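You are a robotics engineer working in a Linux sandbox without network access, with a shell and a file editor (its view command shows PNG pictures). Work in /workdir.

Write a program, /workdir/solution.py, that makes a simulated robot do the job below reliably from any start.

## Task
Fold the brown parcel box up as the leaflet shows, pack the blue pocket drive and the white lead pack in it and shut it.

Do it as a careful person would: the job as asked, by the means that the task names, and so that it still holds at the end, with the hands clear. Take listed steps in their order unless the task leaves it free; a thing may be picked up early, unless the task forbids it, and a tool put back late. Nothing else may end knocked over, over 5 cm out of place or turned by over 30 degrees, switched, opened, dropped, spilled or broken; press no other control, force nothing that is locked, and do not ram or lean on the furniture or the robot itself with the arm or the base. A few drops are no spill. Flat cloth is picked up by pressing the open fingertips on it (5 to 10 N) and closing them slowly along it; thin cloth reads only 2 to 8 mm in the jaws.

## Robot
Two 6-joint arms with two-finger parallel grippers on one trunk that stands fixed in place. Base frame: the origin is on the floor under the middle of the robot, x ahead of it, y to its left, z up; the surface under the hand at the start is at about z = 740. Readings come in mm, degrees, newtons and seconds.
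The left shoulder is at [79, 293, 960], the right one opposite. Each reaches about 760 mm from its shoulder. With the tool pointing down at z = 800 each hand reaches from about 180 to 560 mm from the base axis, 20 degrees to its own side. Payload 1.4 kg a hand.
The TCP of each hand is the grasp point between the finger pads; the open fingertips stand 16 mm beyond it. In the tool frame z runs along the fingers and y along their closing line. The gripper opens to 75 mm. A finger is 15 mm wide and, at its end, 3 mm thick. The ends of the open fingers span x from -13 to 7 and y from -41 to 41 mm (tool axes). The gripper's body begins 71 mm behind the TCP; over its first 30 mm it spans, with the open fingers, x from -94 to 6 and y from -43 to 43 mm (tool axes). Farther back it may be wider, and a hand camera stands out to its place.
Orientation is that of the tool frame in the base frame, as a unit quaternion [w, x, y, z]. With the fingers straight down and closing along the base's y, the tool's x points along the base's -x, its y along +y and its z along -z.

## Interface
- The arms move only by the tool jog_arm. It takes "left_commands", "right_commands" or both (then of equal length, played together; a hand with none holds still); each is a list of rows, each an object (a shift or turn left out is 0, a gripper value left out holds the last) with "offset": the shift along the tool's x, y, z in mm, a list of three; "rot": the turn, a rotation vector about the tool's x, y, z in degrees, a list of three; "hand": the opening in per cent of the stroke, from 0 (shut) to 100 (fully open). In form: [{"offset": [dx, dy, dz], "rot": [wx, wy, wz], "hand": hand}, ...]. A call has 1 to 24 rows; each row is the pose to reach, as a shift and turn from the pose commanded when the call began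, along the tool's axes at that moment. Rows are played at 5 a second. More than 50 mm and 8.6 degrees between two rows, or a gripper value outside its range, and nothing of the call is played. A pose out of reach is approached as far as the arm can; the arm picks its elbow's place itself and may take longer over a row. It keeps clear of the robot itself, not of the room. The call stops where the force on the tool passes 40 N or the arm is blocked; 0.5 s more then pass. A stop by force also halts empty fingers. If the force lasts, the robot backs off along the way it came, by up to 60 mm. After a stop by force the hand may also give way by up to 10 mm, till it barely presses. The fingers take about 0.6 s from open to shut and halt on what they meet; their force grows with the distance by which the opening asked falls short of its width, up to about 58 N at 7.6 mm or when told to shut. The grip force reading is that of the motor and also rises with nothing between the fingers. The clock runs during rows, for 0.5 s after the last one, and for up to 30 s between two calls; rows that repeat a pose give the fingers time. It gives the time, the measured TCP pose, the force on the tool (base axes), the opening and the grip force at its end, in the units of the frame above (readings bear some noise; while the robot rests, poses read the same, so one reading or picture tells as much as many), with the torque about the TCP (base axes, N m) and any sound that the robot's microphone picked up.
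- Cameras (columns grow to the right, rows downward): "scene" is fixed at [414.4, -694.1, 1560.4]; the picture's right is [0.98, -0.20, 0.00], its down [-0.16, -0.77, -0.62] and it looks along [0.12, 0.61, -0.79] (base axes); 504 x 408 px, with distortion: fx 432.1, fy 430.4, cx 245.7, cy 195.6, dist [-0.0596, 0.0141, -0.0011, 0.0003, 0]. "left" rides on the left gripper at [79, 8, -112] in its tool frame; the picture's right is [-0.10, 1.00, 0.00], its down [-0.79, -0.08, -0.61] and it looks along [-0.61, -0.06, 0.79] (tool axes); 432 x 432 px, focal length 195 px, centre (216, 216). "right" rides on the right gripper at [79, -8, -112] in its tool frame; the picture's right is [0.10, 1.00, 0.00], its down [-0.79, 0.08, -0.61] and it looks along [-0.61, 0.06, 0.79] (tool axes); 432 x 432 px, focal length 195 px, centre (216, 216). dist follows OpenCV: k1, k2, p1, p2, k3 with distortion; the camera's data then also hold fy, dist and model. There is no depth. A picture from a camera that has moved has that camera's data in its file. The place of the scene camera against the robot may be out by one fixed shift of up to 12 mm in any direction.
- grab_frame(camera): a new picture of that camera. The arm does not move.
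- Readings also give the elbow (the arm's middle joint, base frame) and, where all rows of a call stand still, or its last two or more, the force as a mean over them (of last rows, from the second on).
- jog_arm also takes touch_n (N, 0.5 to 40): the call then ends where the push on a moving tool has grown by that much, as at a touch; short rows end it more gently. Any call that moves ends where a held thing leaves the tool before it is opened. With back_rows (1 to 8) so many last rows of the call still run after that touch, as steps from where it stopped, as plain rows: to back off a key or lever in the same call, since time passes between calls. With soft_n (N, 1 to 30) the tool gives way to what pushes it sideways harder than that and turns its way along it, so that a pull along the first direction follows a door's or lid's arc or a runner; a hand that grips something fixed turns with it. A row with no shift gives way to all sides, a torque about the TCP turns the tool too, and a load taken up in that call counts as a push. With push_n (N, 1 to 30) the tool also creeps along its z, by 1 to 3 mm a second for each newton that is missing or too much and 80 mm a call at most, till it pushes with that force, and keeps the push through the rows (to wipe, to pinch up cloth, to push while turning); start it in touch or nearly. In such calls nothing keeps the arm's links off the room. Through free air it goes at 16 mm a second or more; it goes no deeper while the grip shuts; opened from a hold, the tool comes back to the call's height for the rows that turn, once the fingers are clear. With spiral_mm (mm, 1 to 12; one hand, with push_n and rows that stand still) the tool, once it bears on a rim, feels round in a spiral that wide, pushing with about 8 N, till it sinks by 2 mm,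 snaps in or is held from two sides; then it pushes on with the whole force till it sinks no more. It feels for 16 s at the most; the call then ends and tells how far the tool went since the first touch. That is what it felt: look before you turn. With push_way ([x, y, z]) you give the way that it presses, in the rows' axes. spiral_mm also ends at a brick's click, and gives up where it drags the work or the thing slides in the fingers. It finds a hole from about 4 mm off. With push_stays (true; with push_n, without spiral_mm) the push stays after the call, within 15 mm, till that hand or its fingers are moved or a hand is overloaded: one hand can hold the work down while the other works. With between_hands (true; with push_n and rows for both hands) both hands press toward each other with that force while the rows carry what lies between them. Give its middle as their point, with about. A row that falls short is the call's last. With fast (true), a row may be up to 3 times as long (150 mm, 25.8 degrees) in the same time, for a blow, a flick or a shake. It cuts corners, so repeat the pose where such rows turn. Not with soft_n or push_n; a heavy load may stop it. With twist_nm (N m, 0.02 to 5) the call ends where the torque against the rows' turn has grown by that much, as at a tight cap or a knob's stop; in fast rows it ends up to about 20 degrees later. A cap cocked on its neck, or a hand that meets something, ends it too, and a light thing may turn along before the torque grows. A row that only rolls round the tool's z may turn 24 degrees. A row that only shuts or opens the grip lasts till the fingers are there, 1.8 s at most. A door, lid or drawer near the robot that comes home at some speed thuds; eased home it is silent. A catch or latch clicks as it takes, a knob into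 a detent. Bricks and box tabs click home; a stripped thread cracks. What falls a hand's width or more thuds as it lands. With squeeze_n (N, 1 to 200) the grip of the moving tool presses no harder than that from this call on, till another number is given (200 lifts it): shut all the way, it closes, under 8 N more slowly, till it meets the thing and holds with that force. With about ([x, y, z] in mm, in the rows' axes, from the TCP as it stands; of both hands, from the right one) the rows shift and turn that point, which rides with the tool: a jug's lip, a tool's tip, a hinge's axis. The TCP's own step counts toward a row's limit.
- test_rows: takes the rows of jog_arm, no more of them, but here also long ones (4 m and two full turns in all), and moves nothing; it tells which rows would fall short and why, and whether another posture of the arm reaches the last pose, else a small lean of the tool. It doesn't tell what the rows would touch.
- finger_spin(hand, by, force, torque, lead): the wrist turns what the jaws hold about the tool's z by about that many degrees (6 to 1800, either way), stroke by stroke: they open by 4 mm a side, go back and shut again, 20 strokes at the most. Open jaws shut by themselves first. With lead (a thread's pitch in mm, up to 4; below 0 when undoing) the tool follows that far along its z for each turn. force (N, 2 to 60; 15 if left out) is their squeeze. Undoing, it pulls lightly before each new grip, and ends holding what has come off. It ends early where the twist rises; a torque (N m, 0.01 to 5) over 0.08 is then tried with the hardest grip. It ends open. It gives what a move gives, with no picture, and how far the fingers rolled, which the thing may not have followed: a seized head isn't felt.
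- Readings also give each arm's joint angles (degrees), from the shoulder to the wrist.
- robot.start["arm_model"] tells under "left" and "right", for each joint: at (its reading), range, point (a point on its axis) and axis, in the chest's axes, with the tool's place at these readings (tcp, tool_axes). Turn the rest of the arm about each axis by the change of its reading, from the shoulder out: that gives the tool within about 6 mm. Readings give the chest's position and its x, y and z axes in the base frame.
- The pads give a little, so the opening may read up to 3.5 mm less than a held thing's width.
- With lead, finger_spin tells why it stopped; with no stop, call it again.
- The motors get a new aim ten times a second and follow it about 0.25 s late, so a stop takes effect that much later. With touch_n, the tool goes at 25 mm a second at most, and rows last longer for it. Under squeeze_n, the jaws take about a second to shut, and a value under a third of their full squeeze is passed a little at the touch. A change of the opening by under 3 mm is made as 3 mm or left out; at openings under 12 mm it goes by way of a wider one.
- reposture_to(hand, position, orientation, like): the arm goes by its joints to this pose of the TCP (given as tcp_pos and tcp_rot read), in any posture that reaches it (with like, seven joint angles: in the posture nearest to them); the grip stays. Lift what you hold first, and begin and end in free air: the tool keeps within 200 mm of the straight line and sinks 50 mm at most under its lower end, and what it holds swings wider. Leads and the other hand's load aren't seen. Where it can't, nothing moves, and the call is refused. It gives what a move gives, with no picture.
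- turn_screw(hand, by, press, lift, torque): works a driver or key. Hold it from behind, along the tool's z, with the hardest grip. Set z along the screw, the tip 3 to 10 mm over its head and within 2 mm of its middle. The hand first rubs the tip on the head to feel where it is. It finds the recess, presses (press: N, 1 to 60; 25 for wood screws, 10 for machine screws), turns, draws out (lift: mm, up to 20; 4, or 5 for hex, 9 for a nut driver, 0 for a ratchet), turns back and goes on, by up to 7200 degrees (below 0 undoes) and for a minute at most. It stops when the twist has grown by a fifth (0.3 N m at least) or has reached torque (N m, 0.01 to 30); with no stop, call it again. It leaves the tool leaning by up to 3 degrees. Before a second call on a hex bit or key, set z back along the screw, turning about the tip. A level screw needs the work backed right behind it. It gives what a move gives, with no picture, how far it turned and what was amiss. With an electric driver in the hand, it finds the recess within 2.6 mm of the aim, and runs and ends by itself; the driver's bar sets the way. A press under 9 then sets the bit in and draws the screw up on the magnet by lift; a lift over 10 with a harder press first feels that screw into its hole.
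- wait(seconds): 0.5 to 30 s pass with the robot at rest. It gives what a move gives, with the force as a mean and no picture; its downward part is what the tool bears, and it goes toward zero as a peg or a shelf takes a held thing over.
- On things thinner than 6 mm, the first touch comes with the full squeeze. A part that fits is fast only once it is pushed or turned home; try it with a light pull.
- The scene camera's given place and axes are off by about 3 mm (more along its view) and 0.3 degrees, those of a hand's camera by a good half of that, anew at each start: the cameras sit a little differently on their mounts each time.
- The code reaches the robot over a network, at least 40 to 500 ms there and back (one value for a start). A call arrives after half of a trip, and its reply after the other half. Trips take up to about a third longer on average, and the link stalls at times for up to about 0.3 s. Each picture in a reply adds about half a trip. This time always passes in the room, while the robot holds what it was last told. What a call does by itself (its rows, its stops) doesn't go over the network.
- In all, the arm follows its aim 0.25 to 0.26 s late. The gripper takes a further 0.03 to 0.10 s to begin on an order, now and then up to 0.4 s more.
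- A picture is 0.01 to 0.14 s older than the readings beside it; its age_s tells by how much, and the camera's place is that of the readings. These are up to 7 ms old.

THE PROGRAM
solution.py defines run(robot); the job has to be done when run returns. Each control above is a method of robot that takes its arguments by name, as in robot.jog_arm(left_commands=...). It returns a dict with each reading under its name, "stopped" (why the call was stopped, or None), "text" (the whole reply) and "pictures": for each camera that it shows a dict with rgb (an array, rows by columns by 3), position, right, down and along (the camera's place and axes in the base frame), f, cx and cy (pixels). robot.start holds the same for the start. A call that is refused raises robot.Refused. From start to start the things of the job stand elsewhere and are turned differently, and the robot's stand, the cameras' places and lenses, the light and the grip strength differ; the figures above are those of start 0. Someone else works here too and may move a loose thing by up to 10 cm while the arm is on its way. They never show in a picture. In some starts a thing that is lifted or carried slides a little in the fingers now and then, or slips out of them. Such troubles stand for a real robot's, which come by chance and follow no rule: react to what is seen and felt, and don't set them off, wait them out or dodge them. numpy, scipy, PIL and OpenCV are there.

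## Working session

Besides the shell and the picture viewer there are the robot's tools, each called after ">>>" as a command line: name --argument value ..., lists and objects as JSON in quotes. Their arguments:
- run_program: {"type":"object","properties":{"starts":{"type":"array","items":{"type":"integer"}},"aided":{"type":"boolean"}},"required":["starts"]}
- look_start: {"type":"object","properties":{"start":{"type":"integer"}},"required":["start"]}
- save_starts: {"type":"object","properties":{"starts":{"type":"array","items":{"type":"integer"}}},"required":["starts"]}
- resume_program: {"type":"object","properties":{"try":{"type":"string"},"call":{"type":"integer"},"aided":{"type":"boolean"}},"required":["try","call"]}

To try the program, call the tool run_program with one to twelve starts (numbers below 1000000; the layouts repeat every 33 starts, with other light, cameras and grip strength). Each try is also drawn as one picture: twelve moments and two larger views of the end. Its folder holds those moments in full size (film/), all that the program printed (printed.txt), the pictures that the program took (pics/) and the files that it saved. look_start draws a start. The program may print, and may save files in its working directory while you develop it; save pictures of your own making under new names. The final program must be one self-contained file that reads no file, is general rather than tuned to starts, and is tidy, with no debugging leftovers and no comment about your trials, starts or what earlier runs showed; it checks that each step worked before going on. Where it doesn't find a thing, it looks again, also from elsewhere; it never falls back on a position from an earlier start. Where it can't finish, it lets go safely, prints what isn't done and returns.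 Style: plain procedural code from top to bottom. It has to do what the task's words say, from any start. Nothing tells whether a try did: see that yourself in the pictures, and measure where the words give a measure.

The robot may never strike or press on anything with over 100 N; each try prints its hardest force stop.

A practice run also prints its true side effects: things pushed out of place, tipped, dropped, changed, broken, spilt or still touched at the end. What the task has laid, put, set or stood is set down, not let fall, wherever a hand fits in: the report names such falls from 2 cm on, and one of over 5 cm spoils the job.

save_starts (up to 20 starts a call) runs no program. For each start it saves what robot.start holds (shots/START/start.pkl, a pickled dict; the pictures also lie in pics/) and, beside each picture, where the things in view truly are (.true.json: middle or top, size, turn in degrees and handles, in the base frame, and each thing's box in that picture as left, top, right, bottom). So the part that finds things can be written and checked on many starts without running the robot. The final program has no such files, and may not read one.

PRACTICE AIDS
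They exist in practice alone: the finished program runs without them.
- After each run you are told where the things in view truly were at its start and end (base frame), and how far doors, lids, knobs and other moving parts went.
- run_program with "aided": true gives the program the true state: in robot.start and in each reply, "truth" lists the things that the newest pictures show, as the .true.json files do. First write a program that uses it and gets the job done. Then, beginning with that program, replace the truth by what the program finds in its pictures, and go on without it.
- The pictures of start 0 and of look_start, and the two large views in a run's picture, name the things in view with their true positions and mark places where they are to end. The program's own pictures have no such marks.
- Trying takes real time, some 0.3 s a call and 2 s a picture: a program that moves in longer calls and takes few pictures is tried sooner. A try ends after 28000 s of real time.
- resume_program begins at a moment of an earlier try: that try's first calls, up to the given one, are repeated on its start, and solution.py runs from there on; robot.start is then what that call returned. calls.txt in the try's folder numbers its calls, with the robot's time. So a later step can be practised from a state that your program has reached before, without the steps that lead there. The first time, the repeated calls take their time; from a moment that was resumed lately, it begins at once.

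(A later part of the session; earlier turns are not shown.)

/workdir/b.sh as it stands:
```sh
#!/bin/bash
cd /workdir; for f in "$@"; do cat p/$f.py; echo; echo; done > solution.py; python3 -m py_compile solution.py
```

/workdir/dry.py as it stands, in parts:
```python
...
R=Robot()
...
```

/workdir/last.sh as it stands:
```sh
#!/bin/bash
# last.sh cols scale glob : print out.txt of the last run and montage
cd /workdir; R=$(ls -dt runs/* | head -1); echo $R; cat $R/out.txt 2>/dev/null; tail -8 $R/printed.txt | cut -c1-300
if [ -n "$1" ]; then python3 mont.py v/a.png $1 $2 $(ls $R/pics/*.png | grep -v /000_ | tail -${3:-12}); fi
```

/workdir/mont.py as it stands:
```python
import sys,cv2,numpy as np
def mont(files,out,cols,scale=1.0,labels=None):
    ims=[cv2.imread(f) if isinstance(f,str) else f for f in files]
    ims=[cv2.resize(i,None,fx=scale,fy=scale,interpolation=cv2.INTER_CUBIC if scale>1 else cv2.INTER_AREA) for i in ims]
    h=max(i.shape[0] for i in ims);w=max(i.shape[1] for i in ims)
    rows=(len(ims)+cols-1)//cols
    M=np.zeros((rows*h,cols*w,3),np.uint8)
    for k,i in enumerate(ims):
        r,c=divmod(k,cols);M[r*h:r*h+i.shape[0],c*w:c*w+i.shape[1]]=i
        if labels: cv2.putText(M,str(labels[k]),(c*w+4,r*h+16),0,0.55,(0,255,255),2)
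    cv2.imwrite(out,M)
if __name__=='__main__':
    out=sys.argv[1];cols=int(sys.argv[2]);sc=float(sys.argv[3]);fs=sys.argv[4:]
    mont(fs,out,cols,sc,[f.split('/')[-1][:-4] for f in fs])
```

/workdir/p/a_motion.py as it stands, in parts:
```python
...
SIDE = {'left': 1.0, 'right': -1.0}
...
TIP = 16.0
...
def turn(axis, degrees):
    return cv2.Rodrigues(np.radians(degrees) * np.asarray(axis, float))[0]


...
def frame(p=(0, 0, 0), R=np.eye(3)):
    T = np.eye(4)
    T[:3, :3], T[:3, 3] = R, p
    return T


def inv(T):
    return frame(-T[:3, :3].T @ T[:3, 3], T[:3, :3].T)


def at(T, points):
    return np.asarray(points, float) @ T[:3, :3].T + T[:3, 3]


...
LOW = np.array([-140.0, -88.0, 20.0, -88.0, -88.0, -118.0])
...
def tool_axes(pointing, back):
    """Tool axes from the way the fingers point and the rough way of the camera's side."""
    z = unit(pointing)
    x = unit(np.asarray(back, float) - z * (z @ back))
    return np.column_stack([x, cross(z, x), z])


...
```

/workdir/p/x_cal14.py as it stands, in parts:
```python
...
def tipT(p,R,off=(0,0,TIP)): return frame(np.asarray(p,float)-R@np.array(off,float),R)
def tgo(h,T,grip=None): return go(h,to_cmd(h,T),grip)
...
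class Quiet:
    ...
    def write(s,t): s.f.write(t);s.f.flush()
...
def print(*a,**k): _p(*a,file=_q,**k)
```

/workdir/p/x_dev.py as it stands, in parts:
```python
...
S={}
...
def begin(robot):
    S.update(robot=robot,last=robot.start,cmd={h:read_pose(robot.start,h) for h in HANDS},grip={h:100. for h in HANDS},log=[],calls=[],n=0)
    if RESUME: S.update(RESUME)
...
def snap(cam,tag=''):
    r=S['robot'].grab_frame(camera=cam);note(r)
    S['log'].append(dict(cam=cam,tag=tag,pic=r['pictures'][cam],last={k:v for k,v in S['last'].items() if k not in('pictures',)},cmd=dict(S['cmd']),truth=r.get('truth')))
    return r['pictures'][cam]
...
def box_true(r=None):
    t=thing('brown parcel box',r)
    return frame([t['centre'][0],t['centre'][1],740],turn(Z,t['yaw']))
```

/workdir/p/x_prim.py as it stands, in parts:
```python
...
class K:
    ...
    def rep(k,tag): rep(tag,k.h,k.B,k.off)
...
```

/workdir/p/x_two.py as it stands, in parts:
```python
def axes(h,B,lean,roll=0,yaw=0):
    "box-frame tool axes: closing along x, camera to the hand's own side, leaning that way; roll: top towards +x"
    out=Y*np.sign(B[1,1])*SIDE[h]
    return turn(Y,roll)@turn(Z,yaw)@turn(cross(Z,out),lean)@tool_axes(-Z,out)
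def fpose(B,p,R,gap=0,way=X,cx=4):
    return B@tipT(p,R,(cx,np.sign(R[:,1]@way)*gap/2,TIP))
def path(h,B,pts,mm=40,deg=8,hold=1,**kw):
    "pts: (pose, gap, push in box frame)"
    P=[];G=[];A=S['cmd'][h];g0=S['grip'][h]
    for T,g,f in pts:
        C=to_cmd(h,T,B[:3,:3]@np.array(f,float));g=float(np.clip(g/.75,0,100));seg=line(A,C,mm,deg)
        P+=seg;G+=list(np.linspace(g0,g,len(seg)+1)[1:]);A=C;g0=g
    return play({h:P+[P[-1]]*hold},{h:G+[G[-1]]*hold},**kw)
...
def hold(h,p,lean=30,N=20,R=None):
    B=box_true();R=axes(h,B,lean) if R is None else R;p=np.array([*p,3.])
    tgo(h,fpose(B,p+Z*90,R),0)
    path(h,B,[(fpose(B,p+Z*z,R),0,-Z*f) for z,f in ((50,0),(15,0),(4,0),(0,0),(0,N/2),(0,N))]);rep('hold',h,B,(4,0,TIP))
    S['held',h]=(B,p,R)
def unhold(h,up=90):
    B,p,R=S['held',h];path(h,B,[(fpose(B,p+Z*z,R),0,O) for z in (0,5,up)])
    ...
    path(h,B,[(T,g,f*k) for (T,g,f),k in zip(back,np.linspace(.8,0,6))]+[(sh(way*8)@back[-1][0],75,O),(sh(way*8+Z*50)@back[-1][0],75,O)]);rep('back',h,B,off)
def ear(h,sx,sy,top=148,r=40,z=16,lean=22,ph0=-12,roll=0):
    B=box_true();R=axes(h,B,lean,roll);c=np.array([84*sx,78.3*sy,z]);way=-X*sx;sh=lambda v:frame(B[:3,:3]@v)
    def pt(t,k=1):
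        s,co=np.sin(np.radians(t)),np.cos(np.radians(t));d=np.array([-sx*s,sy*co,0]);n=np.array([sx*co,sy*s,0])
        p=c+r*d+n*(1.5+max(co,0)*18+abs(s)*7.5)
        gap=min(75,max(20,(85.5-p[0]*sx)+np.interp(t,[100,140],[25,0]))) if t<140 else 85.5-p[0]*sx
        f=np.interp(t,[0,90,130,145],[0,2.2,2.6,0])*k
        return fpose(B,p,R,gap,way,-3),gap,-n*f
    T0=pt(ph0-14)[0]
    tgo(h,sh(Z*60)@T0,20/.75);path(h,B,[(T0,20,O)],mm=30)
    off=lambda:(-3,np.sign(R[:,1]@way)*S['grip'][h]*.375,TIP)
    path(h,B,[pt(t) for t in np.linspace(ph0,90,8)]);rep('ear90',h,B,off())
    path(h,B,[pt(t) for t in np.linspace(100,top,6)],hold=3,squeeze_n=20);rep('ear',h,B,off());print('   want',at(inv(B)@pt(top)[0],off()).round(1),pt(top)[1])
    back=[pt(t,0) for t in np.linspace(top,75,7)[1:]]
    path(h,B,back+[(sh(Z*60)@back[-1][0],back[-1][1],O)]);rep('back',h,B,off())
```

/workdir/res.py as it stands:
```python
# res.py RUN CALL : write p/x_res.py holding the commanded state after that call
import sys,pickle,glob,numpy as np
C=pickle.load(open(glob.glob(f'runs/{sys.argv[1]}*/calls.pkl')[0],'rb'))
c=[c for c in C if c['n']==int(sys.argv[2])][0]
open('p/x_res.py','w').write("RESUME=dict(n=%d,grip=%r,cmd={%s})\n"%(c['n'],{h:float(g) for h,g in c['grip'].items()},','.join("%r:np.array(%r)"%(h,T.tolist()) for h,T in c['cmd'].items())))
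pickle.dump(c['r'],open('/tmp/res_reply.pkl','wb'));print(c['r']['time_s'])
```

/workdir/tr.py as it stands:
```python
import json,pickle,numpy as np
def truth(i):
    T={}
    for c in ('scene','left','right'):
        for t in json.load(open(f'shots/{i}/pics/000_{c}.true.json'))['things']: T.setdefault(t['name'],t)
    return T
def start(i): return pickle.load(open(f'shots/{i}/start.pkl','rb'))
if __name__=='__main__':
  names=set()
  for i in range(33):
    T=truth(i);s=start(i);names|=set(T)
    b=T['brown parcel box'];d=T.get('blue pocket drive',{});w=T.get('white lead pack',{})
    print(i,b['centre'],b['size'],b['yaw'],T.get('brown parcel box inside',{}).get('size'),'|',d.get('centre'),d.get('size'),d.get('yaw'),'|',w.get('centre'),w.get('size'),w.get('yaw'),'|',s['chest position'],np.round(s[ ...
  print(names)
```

>>> resume_program --try "017_start14" --call 106 --aided true

```text
start 14: the program ran to its end; ended at 403 s after 44 calls; force stops 0; side effects: carton is still touched; picture: runs/018_start14/film.png
truly, at the start (base frame, mm): brown parcel box middle [457.0, -95.0, 741.0], turned -170.0 degrees; blue pocket drive middle [451.0, 251.0, 748.0], turned 68.0 degrees; brown parcel box inside top [458.0, -97.0, 743.0], turned -170.0 degrees; white lead pack middle [299.0, 215.0, 750.0], turned -19.0 degrees; brown parcel box right side middle [350.0, -114.0, 741.0], turned to 0.0 degrees (shut 90.0, open 0.0); brown parcel box right front ear middle [332.0, -8.0, 741.0], turned to -0.0 degrees (shut 90.0, open 0.0); brown parcel box front wall middle [439.0, 9.0, 741.0], turned to -0.0 degrees (shut 90.0, open 0.0); brown parcel box right back ear middle [368.0, -218.0, 741.0], turned to 0.0 degrees (shut 90.0, open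 0.0); brown parcel box wall top middle [435.0, 37.0, 741.0], turned to -0.0 degrees (shut 90.0, open 0.0); brown parcel box inner wall middle [430.0, 64.0, 741.0], turned to 0.0 degrees (shut 90.0, open 0.0); brown parcel box back wall middle [475.0, -200.0, 741.0], turned to -0.0 degrees (shut 90.0, open 0.0); brown parcel box left side middle [565.0, -77.0, 741.0], turned to 0.0 degrees (shut 90.0, open 0.0); brown parcel box left front ear middle [546.0, 29.0, 741.0], turned to -0.0 degrees (shut 90.0, open 0.0); brown parcel box right lid wing middle [396.0, -320.0, 741.0], turned to 0.0 degrees (shut 90.0, open 0.0); brown parcel box left back ear middle [582.0, -181.0, 741.0], turned to 0.0 degrees (shut 90.0, open 0.0); brown parcel box lid middle [493.0, -300.0, 741.0], turned to 0.0 degrees (shut 90.0, open 0.0)
truly, at the end (base frame, mm): brown parcel box middle [404.0, -82.0, 741.0], turned 177.0 degrees; blue pocket drive middle [451.0, 251.0, 748.0], turned 68.0 degrees; brown parcel box inside top [404.0, -84.0, 743.0], turned 177.0 degrees; brown parcel box back wall middle [398.0, -188.0, 742.0], turned to 0.4 degrees (shut 90.0, open 0.0); brown parcel box left front ear middle [493.0, 21.0, 766.0], turned to 2.2 degrees (shut 90.0, open 0.0); brown parcel box left back ear middle [483.0, -192.0, 766.0], turned to -0.5 degrees (shut 90.0, open 0.0); brown parcel box right back ear middle [310.0, -183.0, 766.0], turned to -1.5 degrees (shut 90.0, open 0.0); brown parcel box left side middle [488.0, -86.0, 766.0], turned to 88.0 degrees (shut 90.0, open 0.0); brown parcel box right side middle [316.0, -77.0, 766.0], turned to 81.8 degrees (shut 90.0, open 0.0); brown parcel box front wall middle [409.0, 24.0, 742.0], turned to -0.0 degrees (shut 90.0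, open 0.0); brown parcel box wall top middle [411.0, 52.0, 742.0], turned to 0.0 degrees (shut 90.0, open 0.0); brown parcel box lid middle [393.0, -289.0, 742.0], turned to -0.4 degrees (shut 90.0, open 0.0); brown parcel box inner wall middle [412.0, 80.0, 742.0], turned to 1.0 degrees (shut 90.0, open 0.0); brown parcel box right lid wing middle [294.0, -287.0, 742.0], turned to 0.4 degrees (shut 90.0, open 0.0); brown parcel box left lid wing middle [491.0, -297.0, 742.0], turned to 0.3 degrees (shut 90.0, open 0.0); brown parcel box right front ear middle [323.0, 30.0, 766.0], turned to 2.6 degrees (shut 90.0, open 0.0)
truly, parts that move: brown parcel box right side turns from 90 (shut) to 0 (open) degrees: 0 at the start, 0 to 149.6 on the way, 81.8 at the end; brown parcel box right front ear turns from 90 (shut) to 0 (open) degrees: -0 at the start, -37.1 to 23.9 on the way, 2.6 at the end; brown parcel box front wall turns from 90 (shut) to 0 (open) degrees: -0 at the start, -9.8 to 3 on the way, -0 at the end; brown parcel box right back ear turns from 90 (shut) to 0 (open) degrees: 0 at the start, -37 to 26.7 on the way, -1.5 at the end; brown parcel box wall top turns from 90 (shut) to 0 (open) degrees: -0 at the start, -0.1 to 7.2 on the way, 0 at the end; brown parcel box inner wall turns from 90 (shut) to 0 (open) degrees: 0 at the start, 0 to 2.3 on the way, 1 at the end; brown parcel box back wall turns from 90 (shut) to 0 (open) degrees: -0 at the start, -12.4 to 1.5 on the way, 0.4 at the end; brown parcel box left side turns from 90 (shut) to 0 (open) degrees: 0 at the start, 0 to 130.9 on the way, 88 at the end
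```

```bash
cd /workdir && ./last.sh | cut -c1-280
```

```text
runs/018_start14
5 pinch r tip [-1.1 -1.  29.3] cmd [-0.8 -0.4 28. ] F [2.9 1.8 1.6] gap 2.2 (387.0, -175.0, 741.0, 179.0, 0) {'side-': 89.7, 'bear-': -12.2, 'fear-': -11.8, 'side+': 64.6}
8 carried r tip [ 0.3 96.1 88.1] cmd [-0.4 95.9 88. ] F [ 0.  -0.1 -0.8] gap 35.1 (390.0, -80.0, 742.0, -180.0, 0) {'side-': 88.0, 'bear-': -12.2, 'fear-': -11.8, 'side+': 64.6}
11 hold l tip [  5.9 -74.9  -2.3] cmd [  21.1 -102.2  -20.6] F [ 3.  -0.9 26. ] gap 0.0 (390.0, -80.0, 741.0, -180.0, 0) {'fear-': -11.8, 'side-': 87.9, 'side+': 64.6, 'bear-': -12.2}
14 pushed r tip [42.2 54.2 24.7] cmd [27.4 56.2 18.7] F [ 1.1  1.1 17.2] gap 75.1 (391.0, -80.0, 741.0, -180.0, 0) {'fear+': -37.1, 'bear+': -37.0, 'side+': 149.6, 'fear-': -11.8, 'side-': 87.9, 'bear-': -12.2}
   want [52.2 55.  22.4]
15 back r tip [98.1 54.7 87.4] cmd [97.9 55.1 88. ] F [ 0.7 -0.4 -1.8] gap 75.1 (391.0, -80.0, 741.0, -180.0, 0) {'fear-': -11.8, 'bear+': -19.4, 'side+': 81.9, 'fear+': -19.4, 'side-': 87.9, 'bear-': -12.2}
19 ear90 r tip [ 66.  113.3  12.1] cmd [41.9 79.5 18. ] F [ 6.  13.  11.5] gap 66.4 (391.0, -80.0, 745.0, -180.0, 3) {'front': 3.0, 'bear+': 26.7, 'fear+': -19.4, 'fear-': -11.8, 'side+': 116.5, 'back': -12.4, 'side-': 87.9, 'lid': 9.5, 'bear-': -12.2}
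20 ear r tip [83.3 88.1 10.6] cmd [58.3 47.4 15.9] F [1.7 7.2 0.6] gap 29.2 (390.0, -75.0, 744.0, 179.0, 2) {'bear+': 17.2, 'front': 2.6, 'fear+': -19.3, 'back': -6.7, 'fear-': -11.8, 'side+': 114.7, 'side-': 87.8, 'lid': 5.1, 'bear-': -12.2}
   want [58.2 47.3 16. ] 27.339320387184713
21 back r tip [51.4 99.4 75.1] cmd [ 49.  101.7  75.9] F [-0.7 -0.4 -1.1] gap 61.6 (399.0, -78.0, 741.0, -177.0, 0) {'bear+': 3.7, 'fear-': -11.8, 'fear+': -19.3, 'side+': 82.1, 'side-': 87.8, 'bear-': -12.2}
24 ear90 r tip [-71.9  98.6  17.7] cmd [-44.6  79.7  17.4] F [-3.5  8.5  3.6] gap 65.9 (399.0, -78.0, 743.0, -177.0, 1) {'front': 1.7, 'bear-': 18.3, 'fear-': -11.8, 'fear+': -19.3, 'side-': 111.6, 'back': -6.0, 'side+': 81.9, 'lid': 4.6, 'bear+': 3.7}
25 ear r tip [-78.4  53.8  17.1] cmd [-58.   47.4  15.9] F [1.5 3.6 2.8] gap 27.0 (399.0, -78.0, 741.0, -177.0, 0) {'bear-': 1.4, 'side-': 114.5, 'fear-': -11.8, 'fear+': -19.3, 'side+': 81.9, 'bear+': 3.7}
   want [-58.2  47.3  16. ] 27.339320387184713
26 back r tip [-47.2  99.9  74.4] cmd [-48.6 101.6  76. ] F [ 0.7 -0.1 -1.6] gap 61.2 (395.0, -80.0, 741.0, -180.0, 0) {'bear-': 3.2, 'fear-': -11.8, 'fear+': -19.3, 'side+': 81.8, 'side-': 88.0, 'bear+': 3.6}
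31 hold r tip [ 3.2 72.   0. ] cmd [ 16.5  90.5 -11.6] F [ 1.9 -0.2 23.2] gap 0.0 (395.0, -80.0, 741.0, -180.0, 0) {'bear-': 3.2, 'bear+': 3.6, 'side-': 87.9, 'side+': 81.8, 'fear-': -11.8, 'fear+': -19.3}
34 ear90 l tip [  68.  -118.2   14.6] cmd [ 41.3 -77.   19.3] F [  9.1 -14.7  26.9] gap 66.1 (395.0, -80.0, 745.0, -180.0, 2) {'fear+': 23.9, 'bear+': 2.3, 'bear-': 3.2, 'side+': 113.9, 'top': 7.2, 'front': -9.8, 'side-': 87.9, 'lid': 1.6}
35 ear l tip [ 85.6 -79.4   8.4] cmd [ 58.3 -47.2  16. ] F [ 7.1 -7.9  1. ] gap 27.4 (396.0, -83.0, 742.0, -180.0, 1) {'fear+': 11.1, 'bear+': -1.5, 'side+': 110.3, 'bear-': 3.1, 'front': -2.9, 'top': 1.3, 'side-': 76.2, 'inner': 1.4}
   want [ 58.2 -47.3  16. ] 27.339320387184713
36 back l tip [  50.  -101.4   73.3] cmd [  48.9 -101.5   76. ] F [-0.4  0.5 -1.9] gap 60.8 (408.0, -83.0, 741.0, 175.0, 0) {'fear+': 2.7, 'bear+': -1.5, 'bear-': 3.1, 'side+': 82.0, 'side-': 76.2, 'inner': 1.1}
39 ear90 l tip [-69.4 -99.9  19. ] cmd [-45.1 -78.5  18.7] F [-2.1 -9.9  2.5] gap 65.7 (407.0, -84.0, 743.0, 175.0, 1) {'back': 1.5, 'fear-': 13.5, 'bear+': -1.5, 'side-': 115.7, 'front': -5.4, 'side+': 82.0, 'top': 1.8, 'inner': 2.3}
40 ear l tip [-74.7 -53.   20. ] cmd [-58.1 -47.2  16. ] F [-6.6 -0.2  3.8] gap 35.3 (407.0, -84.0, 741.0, 175.0, 0) {'side-': 130.9, 'bear+': -1.5, 'side+': 81.9, 'inner': 1.4}
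   want [-58.2 -47.3  16. ] 27.339320387184713
41 back l tip [ -48.1 -101.9   74.5] cmd [ -48.8 -101.5   76. ] F [ 0.6 -0.7 -0.4] gap 60.5 (404.0, -82.0, 741.0, 177.0, 0) {'fear-': 2.2, 'bear+': -1.5, 'side-': 88.0, 'side+': 81.8}
```

View /workdir/runs/018_start14/film.png

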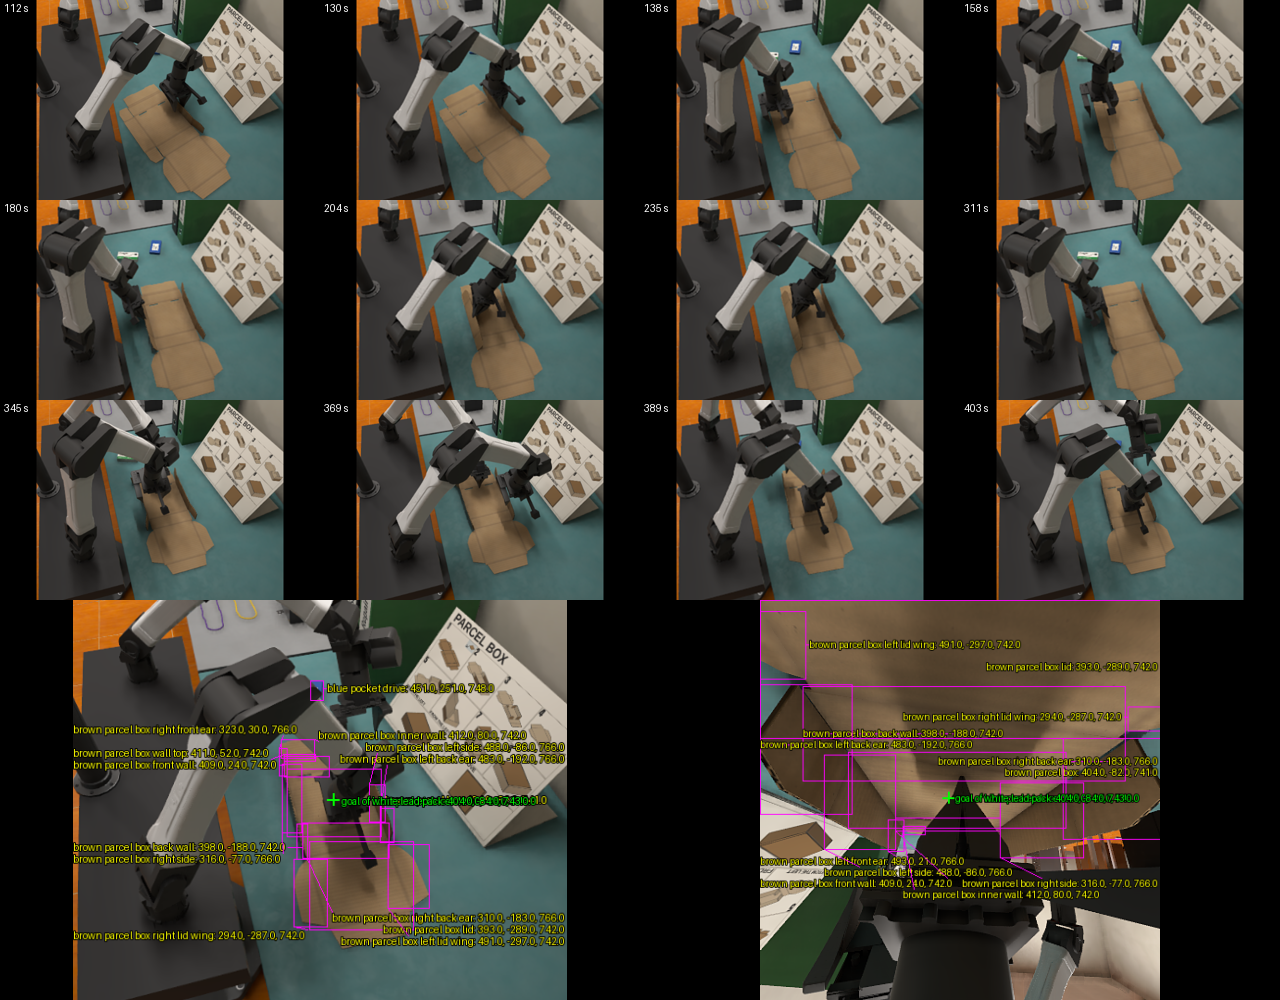

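```bash
cd /workdir
python3 - <<'E'
s=open('/workdir/p/x_two.py').read()
s=s[:s.index('def ear(')]+'''def ear(h,sx,sy,top=152,r=42,z=11,lean=22,ph0=-12,roll=0):
    B=box_true();R=axes(h,B,lean,roll);c=np.array([84*sx,78.3*sy,z]);sh=lambda v:frame(B[:3,:3]@v)
    def pt(t,k=1,gap=None,swap=False):
        s,co=np.sin(np.radians(t)),np.cos(np.radians(t));d=np.array([-sx*s,sy*co,0]);n=np.array([sx*co,sy*s,0])
        p=c+r*d+n*(1.5+abs(s)*7.5)
        if gap is None: gap=min(75,85.5-p[0]*sx+np.interp(t,[110,140],[20,0])) if swap else 75
        f=np.interp(t,[0,90,130,145],[0,2,2.4,0])*k
        return fpose(B,p,R,gap,X*sx*(-1 if swap else 1),-3),gap,-n*f
    T0=pt(ph0-18)[0]
    tgo(h,sh(Z*60)@T0,100);path(h,B,[(T0,75,O)],mm=30)
    off=lambda w:(-3,np.sign(R[:,1]@X*sx*w)*S['grip'][h]*.375,TIP)
    path(h,B,[pt(t) for t in np.linspace(ph0,50,6)]);rep('ear50',h,B,off(1))
    path(h,B,[pt(t) for t in np.linspace(60,95,4)]);rep('ear95',h,B,off(1))
    path(h,B,[pt(95,1,g) for g in (55,35,15,0)]+[pt(95,1,g,True) for g in (0,20,40,60)]);rep('swap',h,B,off(-1))
    path(h,B,[pt(t,swap=True) for t in np.linspace(105,top,6)],hold=3,squeeze_n=20);rep('ear',h,B,off(-1));print('   want',at(inv(B)@pt(top,swap=True)[0],off(-1)).round(1),pt(top,swap=True)[1])
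    back=[pt(t,0,swap=True) for t in np.linspace(top,70,7)[1:]]
    path(h,B,back+[(sh(Z*60)@back[-1][0],back[-1][1],O)]);rep('back',h,B,off(-1))
'''
open('/workdir/p/x_two.py','w').write(s)
E
cat > p/e7.py <<'E'
def run(robot):
    begin(robot);h='right'
    S['held',h]=(frame((395,-80,740),turn(Z,180)),np.array([0,68,3.]),axes(h,frame((0,0,0),turn(Z,180)),30))
    snap('scene');S['last']=dict(S['last'],truth=S['log'][-1]['truth'])
    ear('left',-1,-1,lean=25,roll=5,ph0=0);ear('left',1,-1,ph0=0);snap('left')
    unhold(h);tgo(h,fpose(box_true(),(0,130,110),axes(h,box_true(),22)))
    hold('left',(0,-55))
    ear(h,1,1,ph0=0);ear(h,-1,1,ph0=0);snap('scene');snap('left');snap('right')
E
python3 res.py 018 44; tail -3 runs/018_start14/calls.txt
./b.sh a_motion b_model x_dev x_res x_cal14 x_prim x_two e7 x_end; python3 dry.py 14 | tail -20; grep -n "UNREACH\|unreach\|Trace\|Error" /tmp/dry/out.txt | head
```

```text
148 402.0 s grab_frame
149 402.4 s grab_frame
150 402.9 s grab_frame
 0
dry: calls 38 time 64Traceback (most recent call last):
  File "/workdir/res.py", line 6, in <module>
    pickle.dump(c['r'],open('/tmp/res_reply.pkl','wb'));print(c['r']['time_s'])
                                                              ~~~~~~^^^^^^^^^^
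KeyError: 'time_s'
```

```bash
cd /workdir && python3 res.py 018 41; sed -i "/snap('scene');S\['last'\]=dict/d" p/e7.py
./b.sh a_motion b_model x_dev x_res x_cal14 x_prim x_two e7 x_end; python3 dry.py 14 | tail -20; grep -n "UNREACH\|unreach\|Trace\|Error" /tmp/dry/out.txt | head; sed -n 146,148p runs/018_start14/calls.txt
```

```text
401.7
 0
dry: calls 37 time 64
146 398.6 s jog_arm
147 401.7 s jog_arm
148 402.0 s grab_frame
```

>>> resume_program --try "018_start14" --call 147 --aided true

```text
start 14: the program ran to its end; ended at 472 s after 36 calls; force stops 0; side effects: carton is still touched; picture: runs/019_start14/film.png
truly, at the start (base frame, mm): brown parcel box middle [457.0, -95.0, 741.0], turned -170.0 degrees; blue pocket drive middle [451.0, 251.0, 748.0], turned 68.0 degrees; brown parcel box inside top [458.0, -97.0, 743.0], turned -170.0 degrees; white lead pack middle [299.0, 215.0, 750.0], turned -19.0 degrees; brown parcel box right side middle [350.0, -114.0, 741.0], turned to 0.0 degrees (shut 90.0, open 0.0); brown parcel box right front ear middle [332.0, -8.0, 741.0], turned to -0.0 degrees (shut 90.0, open 0.0); brown parcel box front wall middle [439.0, 9.0, 741.0], turned to -0.0 degrees (shut 90.0, open 0.0); brown parcel box right back ear middle [368.0, -218.0, 741.0], turned to 0.0 degrees (shut 90.0, open 0.0); brown parcel box wall top middle [435.0, 37.0, 741.0], turned to -0.0 degrees (shut 90.0, open 0.0); brown parcel box inner wall middle [430.0, 64.0, 741.0], turned to 0.0 degrees (shut 90.0, open 0.0); brown parcel box back wall middle [475.0, -200.0, 741.0], turned to -0.0 degrees (shut 90.0, open 0.0); brown parcel box left side middle [565.0, -77.0, 741.0], turned to 0.0 degrees (shut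 90.0, open 0.0); brown parcel box left front ear middle [546.0, 29.0, 741.0], turned to -0.0 degrees (shut 90.0, open 0.0); brown parcel box right lid wing middle [396.0, -320.0, 741.0], turned to 0.0 degrees (shut 90.0, open 0.0); brown parcel box left back ear middle [582.0, -181.0, 741.0], turned to 0.0 degrees (shut 90.0, open 0.0); brown parcel box lid middle [493.0, -300.0, 741.0], turned to 0.0 degrees (shut 90.0, open 0.0)
truly, at the end (base frame, mm): brown parcel box middle [403.0, -82.0, 741.0], turned 177.0 degrees; blue pocket drive middle [451.0, 251.0, 748.0], turned 68.0 degrees; brown parcel box inside top [403.0, -83.0, 743.0], turned 177.0 degrees; brown parcel box front wall middle [408.0, 24.0, 742.0], turned to 1.1 degrees (shut 90.0, open 0.0); brown parcel box left back ear middle [477.0, -191.0, 766.0], turned to 12.2 degrees (shut 90.0, open 0.0); brown parcel box wall top middle [409.0, 52.0, 742.0], turned to -0.7 degrees (shut 90.0, open 0.0); brown parcel box right front ear middle [324.0, 29.0, 766.0], turned to 7.0 degrees (shut 90.0, open 0.0); brown parcel box left front ear middle [492.0, 22.0, 766.0], turned to 0.9 degrees (shut 90.0, open 0.0); brown parcel box inner wall middle [410.0, 80.0, 743.0], turned to 1.2 degrees (shut 90.0, open 0.0); brown parcel box left side middle [488.0, -86.0, 766.0], turned to 88.1 degrees (shut 90.0, open 0.0); brown parcel box right side middle [316.0, -78.0, 766.0], turned to 82.1 degrees (shut 90.0, open 0.0); brown parcel box back wall middle [398.0, -188.0, 741.0], turned to 0.0 degrees (shut 90.0, open 0.0); brown parcel box left lid wing middle [491.0, -297.0, 742.0], turned to 0.2 degrees (shut 90.0, open 0.0); brown parcel box lid middle [393.0, -289.0, 741.0], turned to -0.0 degrees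 (shut 90.0, open 0.0); brown parcel box right back ear middle [314.0, -183.0, 766.0], turned to 6.3 degrees (shut 90.0, open 0.0); brown parcel box right lid wing middle [295.0, -287.0, 742.0], turned to 0.4 degrees (shut 90.0, open 0.0)
truly, parts that move: brown parcel box right side turns from 90 (shut) to 0 (open) degrees: 0 at the start, 0 to 149.6 on the way, 82.1 at the end; brown parcel box right front ear turns from 90 (shut) to 0 (open) degrees: -0 at the start, -37.1 to 30.8 on the way, 7 at the end; brown parcel box front wall turns from 90 (shut) to 0 (open) degrees: -0 at the start, -9.8 to 3 on the way, 1.1 at the end; brown parcel box right back ear turns from 90 (shut) to 0 (open) degrees: 0 at the start, -37 to 28.6 on the way, 6.3 at the end; brown parcel box wall top turns from 90 (shut) to 0 (open) degrees: -0 at the start, -0.7 to 7.2 on the way, -0.7 at the end; brown parcel box inner wall turns from 90 (shut) to 0 (open) degrees: 0 at the start, 0 to 2.3 on the way, 1.2 at the end; brown parcel box back wall turns from 90 (shut) to 0 (open) degrees: -0 at the start, -12.4 to 2.1 on the way, 0 at the end; brown parcel box left side turns from 90 (shut) to 0 (open) degrees: 0 at the start, 0 to 130.9 on the way, 88.1 at the end
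```

```bash
cd /workdir && ./last.sh 4 1 | cut -c1-280
```

```text
runs/019_start14
44 ear50 l tip [ -73.7 -110.5   18.3] cmd [ -53.2 -107.9   10.6] F [-5.6 -1.7  2.8] gap 74.3 (404.0, -82.0, 741.0, 177.0, 0) {'fear-': 10.4, 'bear+': -1.5, 'side-': 99.5, 'side+': 81.8, 'fear+': 2.6}
45 ear95 l tip [ -68.4 -100.2   21.3] cmd [-44.  -74.6  14.6] F [ -3. -10.   6.] gap 74.9 (403.0, -82.0, 742.0, 177.0, 1) {'fear-': 10.7, 'front': -2.5, 'bear+': -1.5, 'side-': 109.1, 'side+': 81.8, 'fear+': 2.6}
46 swap l tip [-43.9 -75.6  14.5] cmd [-43.6 -75.2  13.7] F [ 4.2 -2.9  1.3] gap 58.9 (403.0, -82.0, 741.0, 177.0, 0) {'fear-': 1.3, 'side-': 88.0, 'bear+': -1.5, 'inner': 1.4, 'side+': 81.8, 'fear+': 2.6}
47 ear l tip [-59.4 -44.1   9.7] cmd [-59.8 -43.5  11. ] F [ 8.6 -6.1  1.5] gap 32.0 (403.0, -82.0, 741.0, 177.0, 0) {'side-': 88.0, 'fear-': 1.3, 'bear+': -1.5, 'side+': 81.8, 'inner': 1.4, 'fear+': 2.6}
   want [-59.8 -43.6  11. ] 25.651117923377214
48 back l tip [ -47.5 -100.8   68.6] cmd [ -47.4 -100.6   71. ] F [ 2.  -0.6 -1. ] gap 57.4 (403.0, -82.0, 741.0, 177.0, 0) {'fear-': 1.3, 'bear+': -1.5, 'side-': 88.0, 'side+': 81.8, 'inner': 1.4}
51 ear50 l tip [  66.2 -116.4   10.8] cmd [  51.7 -106.7   12. ] F [ 5.2 -5.6  2.2] gap 75.1 (403.0, -82.0, 742.0, 177.0, 1) {'front': -2.5, 'fear+': 30.2, 'inner': 1.4, 'bear+': -1.5, 'side+': 97.5, 'side-': 88.0, 'fear-': 1.3}
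52 ear95 l tip [  64.4 -111.6   11.9] cmd [ 40.4 -75.4  13.1] F [  6.  -13.3   6.6] gap 75.1 (403.0, -82.0, 744.0, 177.0, 2) {'top': 5.1, 'front': -8.4, 'back': 2.1, 'fear+': 30.8, 'inner': 1.4, 'bear+': -1.5, 'side+': 106.2, 'fear-': 1.3, 'side-': 88.0}
53 swap l tip [ 39.8 -77.2  12.7] cmd [ 39.9 -74.6  13.6] F [-2.5  2.  -1. ] gap 59.0 (403.0, -83.0, 741.0, 177.0, 0) {'fear+': 7.6, 'top': 1.1, 'side+': 82.1, 'bear+': -1.4, 'inner': 1.3, 'side-': 88.0, 'fear-': 1.3}
54 ear l tip [ 60.1 -44.5  10.4] cmd [ 59.9 -43.5  11. ] F [ 3.4 -4.1  1.5] gap 38.3 (403.0, -83.0, 741.0, 177.0, 0) {'fear+': 7.6, 'side+': 82.9, 'bear+': -1.4, 'top': 1.1, 'side-': 88.0, 'inner': 1.3, 'fear-': 1.3}
   want [ 59.8 -43.6  11. ] 25.651117923377214
55 back l tip [  48.4 -102.1   69.8] cmd [  47.5 -100.6   71. ] F [-0.5  0.9 -0.2] gap 57.2 (403.0, -83.0, 741.0, 177.0, 0) {'fear+': 7.6, 'bear+': -1.4, 'side-': 88.0, 'side+': 82.1, 'top': 1.1, 'inner': 1.3, 'fear-': 1.3}
60 hold l tip [  7.1 -61.7  -2.7] cmd [ 21.5 -87.9 -22. ] F [ 0.9 -1.7 25.7] gap 0.0 (403.0, -82.0, 741.0, 177.0, 0) {'top': 1.1, 'fear+': 7.5, 'fear-': 1.3, 'inner': 1.3, 'side-': 88.0, 'side+': 82.0, 'bear+': -1.4}
63 ear50 r tip [ 66.2 115.7  11.4] cmd [ 51.7 107.6  11.5] F [5.1 4.2 0.4] gap 74.9 (403.0, -82.0, 742.0, 177.0, 0) {'back': -1.8, 'bear+': 28.4, 'top': 1.1, 'fear+': 7.5, 'lid': 1.4, 'fear-': 1.3, 'side+': 97.1, 'inner': 1.3, 'side-': 88.0}
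64 ear95 r tip [ 67.7 112.8  12.1] cmd [40.9 76.8 12.5] F [ 6.4 14.4  7.9] gap 75.1 (403.0, -82.0, 742.0, 177.0, 1) {'bear+': 28.6, 'back': -3.1, 'fear+': 7.2, 'lid': 2.4, 'fear-': 1.3, 'side+': 99.2, 'inner': 1.3, 'side-': 88.0}
65 swap r tip [40.2 78.2 10.8] cmd [40.3 76.3 12.7] F [-2.3 -0.7 -1.6] gap 58.9 (403.0, -82.0, 741.0, 177.0, 0) {'bear+': 6.4, 'side+': 82.1, 'fear+': 7.1, 'fear-': 1.3, 'inner': 1.3, 'side-': 88.0}
66 ear r tip [60.  44.  11.7] cmd [60.  43.7 10.9] F [-3.1 -2.3 -0.7] gap 32.0 (403.0, -82.0, 741.0, 177.0, 0) {'side+': 84.5, 'bear+': 6.4, 'fear+': 7.1, 'fear-': 1.3, 'inner': 1.3, 'side-': 88.0}
   want [59.8 43.6 11. ] 25.651117923377214
67 back r tip [ 47.2 100.3  68.3] cmd [ 47.6 100.8  70.9] F [ 2.2 -1.3 -1.9] gap 58.1 (403.0, -82.0, 741.0, 177.0, 0) {'bear+': 6.3, 'fear+': 7.0, 'fear-': 1.3, 'inner': 1.2, 'side-': 88.0, 'side+': 82.1}
70 ear50 r tip [-65.4 116.1  11.5] cmd [-52.5 108.4  10.4] F [-6.   3.4 -1.5] gap 75.1 (403.0, -82.0, 742.0, 177.0, 1) {'back': -2.2, 'bear-': 25.1, 'lid': 1.7, 'fear-': 1.3, 'fear+': 7.0, 'side-': 98.7, 'inner': 1.2, 'side+': 82.1, 'bear+': 6.3}
71 ear95 r tip [-65.4 104.3  14.7] cmd [-44.   75.9  13.1] F [-5.5 10.2  1.6] gap 75.1 (403.0, -82.0, 743.0, 177.0, 1) {'back': -6.1, 'bear-': 28.8, 'front': 1.5, 'fear-': 1.1, 'fear+': 7.0, 'side-': 103.7, 'lid': 4.7, 'inner': 1.2, 'side+': 82.1, 'bear+': 6.3}
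72 swap r tip [-42.6  76.2  12.5] cmd [-43.5  76.3  12.5] F [ 3.  -0.   1.1] gap 61.6 (403.0, -82.0, 741.0, 177.0, 0) {'bear-': 12.2, 'front': 1.1, 'side-': 88.1, 'fear+': 7.0, 'inner': 1.2, 'side+': 82.1, 'bear+': 6.3}
73 ear r tip [-59.5  44.    9.7] cmd [-59.7  43.7  10.9] F [-1.8  0.1  1.1] gap 34.9 (403.0, -82.0, 741.0, 177.0, 0) {'front': 1.1, 'bear-': 12.2, 'side-': 88.1, 'fear+': 7.0, 'inner': 1.2, 'side+': 82.1, 'bear+': 6.3}
   want [-59.8  43.6  11. ] 25.651117923377214
74 back r tip [-46.5 100.7  70.2] cmd [-47.3 100.8  71. ] F [-0.5  0.4 -1.8] gap 56.9 (403.0, -82.0, 741.0, 177.0, 0) {'front': 1.1, 'bear-': 12.2, 'fear+': 7.0, 'inner': 1.2, 'side-': 88.1, 'side+': 82.1, 'bear+': 6.3}
```

```bash
cd /workdir
python3 - <<'E'
s=open('/workdir/p/x_two.py').read()
s=s[:s.index('def ear(')]+'''def clamp(h,sx,y,th=84,lean=25,N=12,r=24):
    B=box_true();R=axes(h,B,lean,sx*(90-th));d=np.array([sx*np.cos(np.radians(th)),0,np.sin(np.radians(th))]);p=np.array([84*sx,y,1.5])+r*d
    tgo(h,fpose(B,p+d*70,R,cx=-3),50)
    path(h,B,[(fpose(B,p+d*z,R,cx=-3),37,O) for z in (30,0)],mm=30)
    path(h,B,[(fpose(B,p,R,cx=-3),0,O)],hold=3,squeeze_n=200)
    path(h,B,[(fpose(B,p,R,cx=-3),0,-Z*f) for f in (N/2,N)]);rep('clamp',h,B,(-3,0,TIP))
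    S['held',h]=(B,p,R,d)
def unclamp(h):
    B,p,R,d=S['held',h];path(h,B,[(fpose(B,p+d*z,R,cx=-3),g,O) for z,g in ((0,0),(0,20),(0,37),(0,37),(70,37))])
def ear(h,sx,sy,top=152,r=38,z=28,lean=22,ph0=-12,roll=0,th=84):
    B=box_true();R=axes(h,B,lean,roll);c=np.array([(84+45*np.cos(np.radians(th)))*sx,78.3*sy,z]);sh=lambda v:frame(B[:3,:3]@v)
    def pt(t,k=1):
        s,co=np.sin(np.radians(t)),np.cos(np.radians(t));d=np.array([-sx*s,sy*co,0]);n=np.array([sx*co,sy*s,0])
        p=c+r*d+n*(1.5+max(co,0)*13+abs(s)*12)
        gap=min(75,max(20,abs(c[0])+1.5-p[0]*sx+np.interp(t,[110,140],[20,0]))) if t<140 else abs(c[0])+1.5-p[0]*sx
        f=np.interp(t,[0,90,130,145],[0,2,2.4,0])*k
        return fpose(B,p,R,gap,-X*sx,-3),gap,-n*f
    T0=pt(ph0-18)[0]
    tgo(h,sh(Z*50)@T0,20/.75);path(h,B,[(T0,20,O)],mm=30)
    off=lambda w:(-3,np.sign(R[:,1]@X*sx*w)*S['grip'][h]*.375,TIP)
    path(h,B,[pt(t) for t in np.linspace(ph0,50,6)]);rep('ear50',h,B,off(-1))
    path(h,B,[pt(t) for t in np.linspace(60,95,4)]);rep('ear95',h,B,off(-1))
    path(h,B,[pt(t) for t in np.linspace(105,top,6)],hold=3,squeeze_n=20);rep('ear',h,B,off(-1));print('   want',at(inv(B)@pt(top)[0],off(-1)).round(1),pt(top)[1])
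    back=[pt(t,0) for t in np.linspace(top,70,7)[1:]]
    path(h,B,back+[(sh(Z*50)@back[-1][0],back[-1][1],O)]);rep('back',h,B,off(-1))
def away(h):
    B=box_true();tgo(h,fpose(B,(0,-130*SIDE[h],110),axes(h,B,22)))
'''
open('/workdir/p/x_two.py','w').write(s)
E
cat > p/e8.py <<'E'
def run(robot):
    begin(robot);L,R='left','right'
    S['held',L]=(box_true(),np.array([0,-55,3.]),axes(L,box_true(),30));unhold(L);away(R)
    clamp(L,1,-55);ear(R,1,1,ph0=5);unclamp(L);away(L)
    clamp(R,1,55);ear(L,1,-1,ph0=5);unclamp(R);away(R)
    clamp(L,-1,-55);ear(R,-1,1,ph0=5);unclamp(L);away(L)
    clamp(R,-1,55);ear(L,-1,-1,ph0=0,lean=25,roll=5);unclamp(R);away(R);away(L)
    snap('scene');snap('left');snap('right')
    tgo(R,tipT((380,-230,880),tool_axes(-Z,-X)),100)
    tgo(L,tipT((380,20,900),tool_axes((0,-1,-.5),Z)),100);snap(L,'shape')
    tgo(R,tipT((380,-230,880),tool_axes(-Z,-Y)));snap(L,'shape')
E
python3 res.py 019 74; tail -4 runs/019_start14/calls.txt
./b.sh a_motion b_model x_dev x_res x_cal14 x_prim x_two e8 x_end; python3 dry.py 14 | tail -20; grep -n "UNREACH\|unreach\|Trace\|Error" /tmp/dry/out.txt | head
```

```text
470.6
180 470.6 s jog_arm
181 470.9 s grab_frame
182 471.3 s grab_frame
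183 471.7 s grab_frame
DRY reach 27 left [-34.  76.  14.  83.  20.  56.] -6
DRY reach 27 left [-34.  76.  14.  83.  20.  56.] -6
DRY reach 28 left [-34.  76.  18.  79.  20.  55.] -2
DRY reach 28 left [-34.  80.  14.  79.  20.  55.] -6
DRY reach 28 left [-35.  83.  14.  75.  20.  55.] -6
DRY reach 28 left [-35.  83.  14.  75.  20.  55.] -6
DRY reach 29 left [-35.  83.  14.  75.  20.  55.] -6
DRY reach 29 left [-35.  83.  14.  75.  20.  55.] -6
DRY reach 29 left [-35.  83.  14.  75.  20.  55.] -6
DRY reach 29 left [-35.  83.  14.  75.  20.  55.] -6
DRY reach 30 left [-35.  83.  15.  76.  19.  55.] -5
DRY reach 30 left [-35.  84.  15.  76.  17.  55.] -5
DRY reach 30 left [-35.  84.  15.  76.  17.  55.] -5
DRY reach 37 left [-35.  83.  14.  75.  20.  55.] -6 22
dry: calls 61 time 104
13:  UNREACH left [-32.  76.  14.  82.  24.  57.] -29.39043589959428
14:  unreachable left [-34.  76.  14.  83.  20.  56.] -5.518735854486835
15:  UNREACH left [-33.  80.  14.  78.  24.  57.] -17.363872915886276
16:  UNREACH left [-33.  77.  27.  68.  24.  57.] -10.182755984160934
17:  UNREACH left [-33.  77.  27.  68.  24.  57.] -10.182755984160934
18:  UNREACH left [-33.  77.  27.  68.  24.  57.] -10.182755984160934
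19:  UNREACH left [-33.  77.  27.  68.  24.  57.] -10.182755984160934
26:  UNREACH left [-33.  77.  27.  68.  24.  57.] -10.182755984160934
27:  UNREACH left [-33.  77.  27.  68.  24.  57.] -10.182755984160934
28:  UNREACH left [-33.  77.  27.  68.  24.  57.] -10.182755984160934
```

```bash
cd /workdir && sed -i 's/clamp(L,-1,-55)/clamp(L,-1,-58,th=86,lean=36)/; s/ear(R,-1,1,ph0=5)/ear(R,-1,1,ph0=5,th=86)/; s/ph0=0,lean=25,roll=5/ph0=0,lean=25,roll=8/' p/e8.py
./b.sh a_motion b_model x_dev x_res x_cal14 x_prim x_two e8 x_end; python3 dry.py 14 | tail -20; grep -n "UNREACH\|unreach\|Trace\|Error" /tmp/dry/out.txt | head
```

```text
DRY reach 56 left [ -20.   27.  124.   -0.   52. -120.] -2
DRY reach 57 left [ -19.   27.  126.   -3.   54. -127.] -9
DRY reach 57 left [ -19.   27.  126.   -3.   54. -127.] -9 3
dry: calls 61 time 104
25:  UNREACH left [ -17.   26.  128.   -4.   59. -124.] -9.137461269657493
26:  unreachable left [ -19.   27.  126.   -3.   54. -127.] -9.137461269657493
```

>>> resume_program --try "019_start14" --call 180 --aided true

```text
start 14: the program ran to its end; ended at 586 s after 60 calls; force stops 0; side effects: none; picture: runs/020_start14/film.png
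truly, at the start (base frame, mm): brown parcel box middle [457.0, -95.0, 741.0], turned -170.0 degrees; blue pocket drive middle [451.0, 251.0, 748.0], turned 68.0 degrees; brown parcel box inside top [458.0, -97.0, 743.0], turned -170.0 degrees; white lead pack middle [299.0, 215.0, 750.0], turned -19.0 degrees; brown parcel box right side middle [350.0, -114.0, 741.0], turned to 0.0 degrees (shut 90.0, open 0.0); brown parcel box right front ear middle [332.0, -8.0, 741.0], turned to -0.0 degrees (shut 90.0, open 0.0); brown parcel box front wall middle [439.0, 9.0, 741.0], turned to -0.0 degrees (shut 90.0, open 0.0); brown parcel box right back ear middle [368.0, -218.0, 741.0], turned to 0.0 degrees (shut 90.0, open 0.0); brown parcel box wall top middle [435.0, 37.0, 741.0], turned to -0.0 degrees (shut 90.0, open 0.0); brown parcel box inner wall middle [430.0, 64.0, 741.0], turned to 0.0 degrees (shut 90.0, open 0.0); brown parcel box back wall middle [475.0, -200.0, 741.0], turned to -0.0 degrees (shut 90.0, open 0.0); brown parcel box left side middle [565.0, -77.0, 741.0], turned to 0.0 degrees (shut 90.0, open 0.0); brown parcel box left front ear middle [546.0, 29.0, 741.0], turned to -0.0 degrees (shut 90.0, open 0.0); brown parcel box right lid wing middle [396.0, -320.0, 741.0], turned to 0.0 degrees (shut 90.0, open 0.0); brown parcel box left back ear middle [582.0, -181.0, 741.0], turned to 0.0 degrees (shut 90.0, open 0.0); brown parcel box lid middle [493.0, -300.0, 741.0], turned to 0.0 degrees (shut 90.0, open 0.0)
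truly, at the end (base frame, mm): brown parcel box middle [405.0, -85.0, 741.0], turned 176.0 degrees; blue pocket drive middle [451.0, 251.0, 748.0], turned 68.0 degrees; brown parcel box inside top [405.0, -87.0, 743.0], turned 176.0 degrees; white lead pack middle [299.0, 215.0, 750.0], turned -19.0 degrees; brown parcel box right front ear middle [351.0, 6.0, 769.0], turned to 72.3 degrees (shut 90.0, open 0.0); brown parcel box right back ear middle [339.0, -166.0, 769.0], turned to 74.4 degrees (shut 90.0, open 0.0); brown parcel box back wall middle [398.0, -191.0, 742.0], turned to 0.1 degrees (shut 90.0, open 0.0); brown parcel box left back ear middle [459.0, -174.0, 769.0], turned to 74.8 degrees (shut 90.0, open 0.0); brown parcel box left front ear middle [469.0, -3.0, 769.0], turned to 75.2 degrees (shut 90.0, open 0.0); brown parcel box front wall middle [412.0, 21.0, 742.0], turned to 0.7 degrees (shut 90.0, open 0.0); brown parcel box lid middle [391.0, -292.0, 742.0], turned to -0.1 degrees (shut 90.0, open 0.0); brown parcel box wall top middle [414.0, 49.0, 742.0], turned to -0.7 degrees (shut 90.0, open 0.0); brown parcel box inner wall middle [416.0, 76.0, 743.0], turned to 1.1 degrees (shut 90.0, open 0.0); brown parcel box right lid wing middle [293.0, -289.0, 742.0], turned to 0.4 degrees (shut 90.0, open 0.0); brown parcel box right side middle [318.0, -79.0, 766.0], turned to 82.4 degrees (shut 90.0, open 0.0); brown parcel box left lid wing middle [489.0, -302.0, 742.0], turned to 0.2 degrees (shut 90.0, open 0.0)
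truly, parts that move: brown parcel box right side turns from 90 (shut) to 0 (open) degrees: 0 at the start, 0 to 106.2 on the way, 82.4 at the end; brown parcel box right front ear turns from 90 (shut) to 0 (open) degrees: -0 at the start, -0 to 142.9 on the way, 72.3 at the end; brown parcel box front wall turns from 90 (shut) to 0 (open) degrees: -0 at the start, -8.4 to 1.5 on the way, 0.7 at the end; brown parcel box right back ear turns from 90 (shut) to 0 (open) degrees: 0 at the start, -1.5 to 147.9 on the way, 74.4 at the end; brown parcel box wall top turns from 90 (shut) to 0 (open) degrees: -0 at the start, -0.7 to 5.1 on the way, -0.7 at the end; brown parcel box inner wall turns from 90 (shut) to 0 (open) degrees: 0 at the start, 0 to 1.4 on the way, 1.1 at the end; brown parcel box back wall turns from 90 (shut) to 0 (open) degrees: -0 at the start, -6.1 to 2.1 on the way, 0.1 at the end; brown parcel box left side turns from 90 (shut) to 0 (open) degrees: 0 at the start, 0 to 109.1 on the way, 84.1 at the end
```

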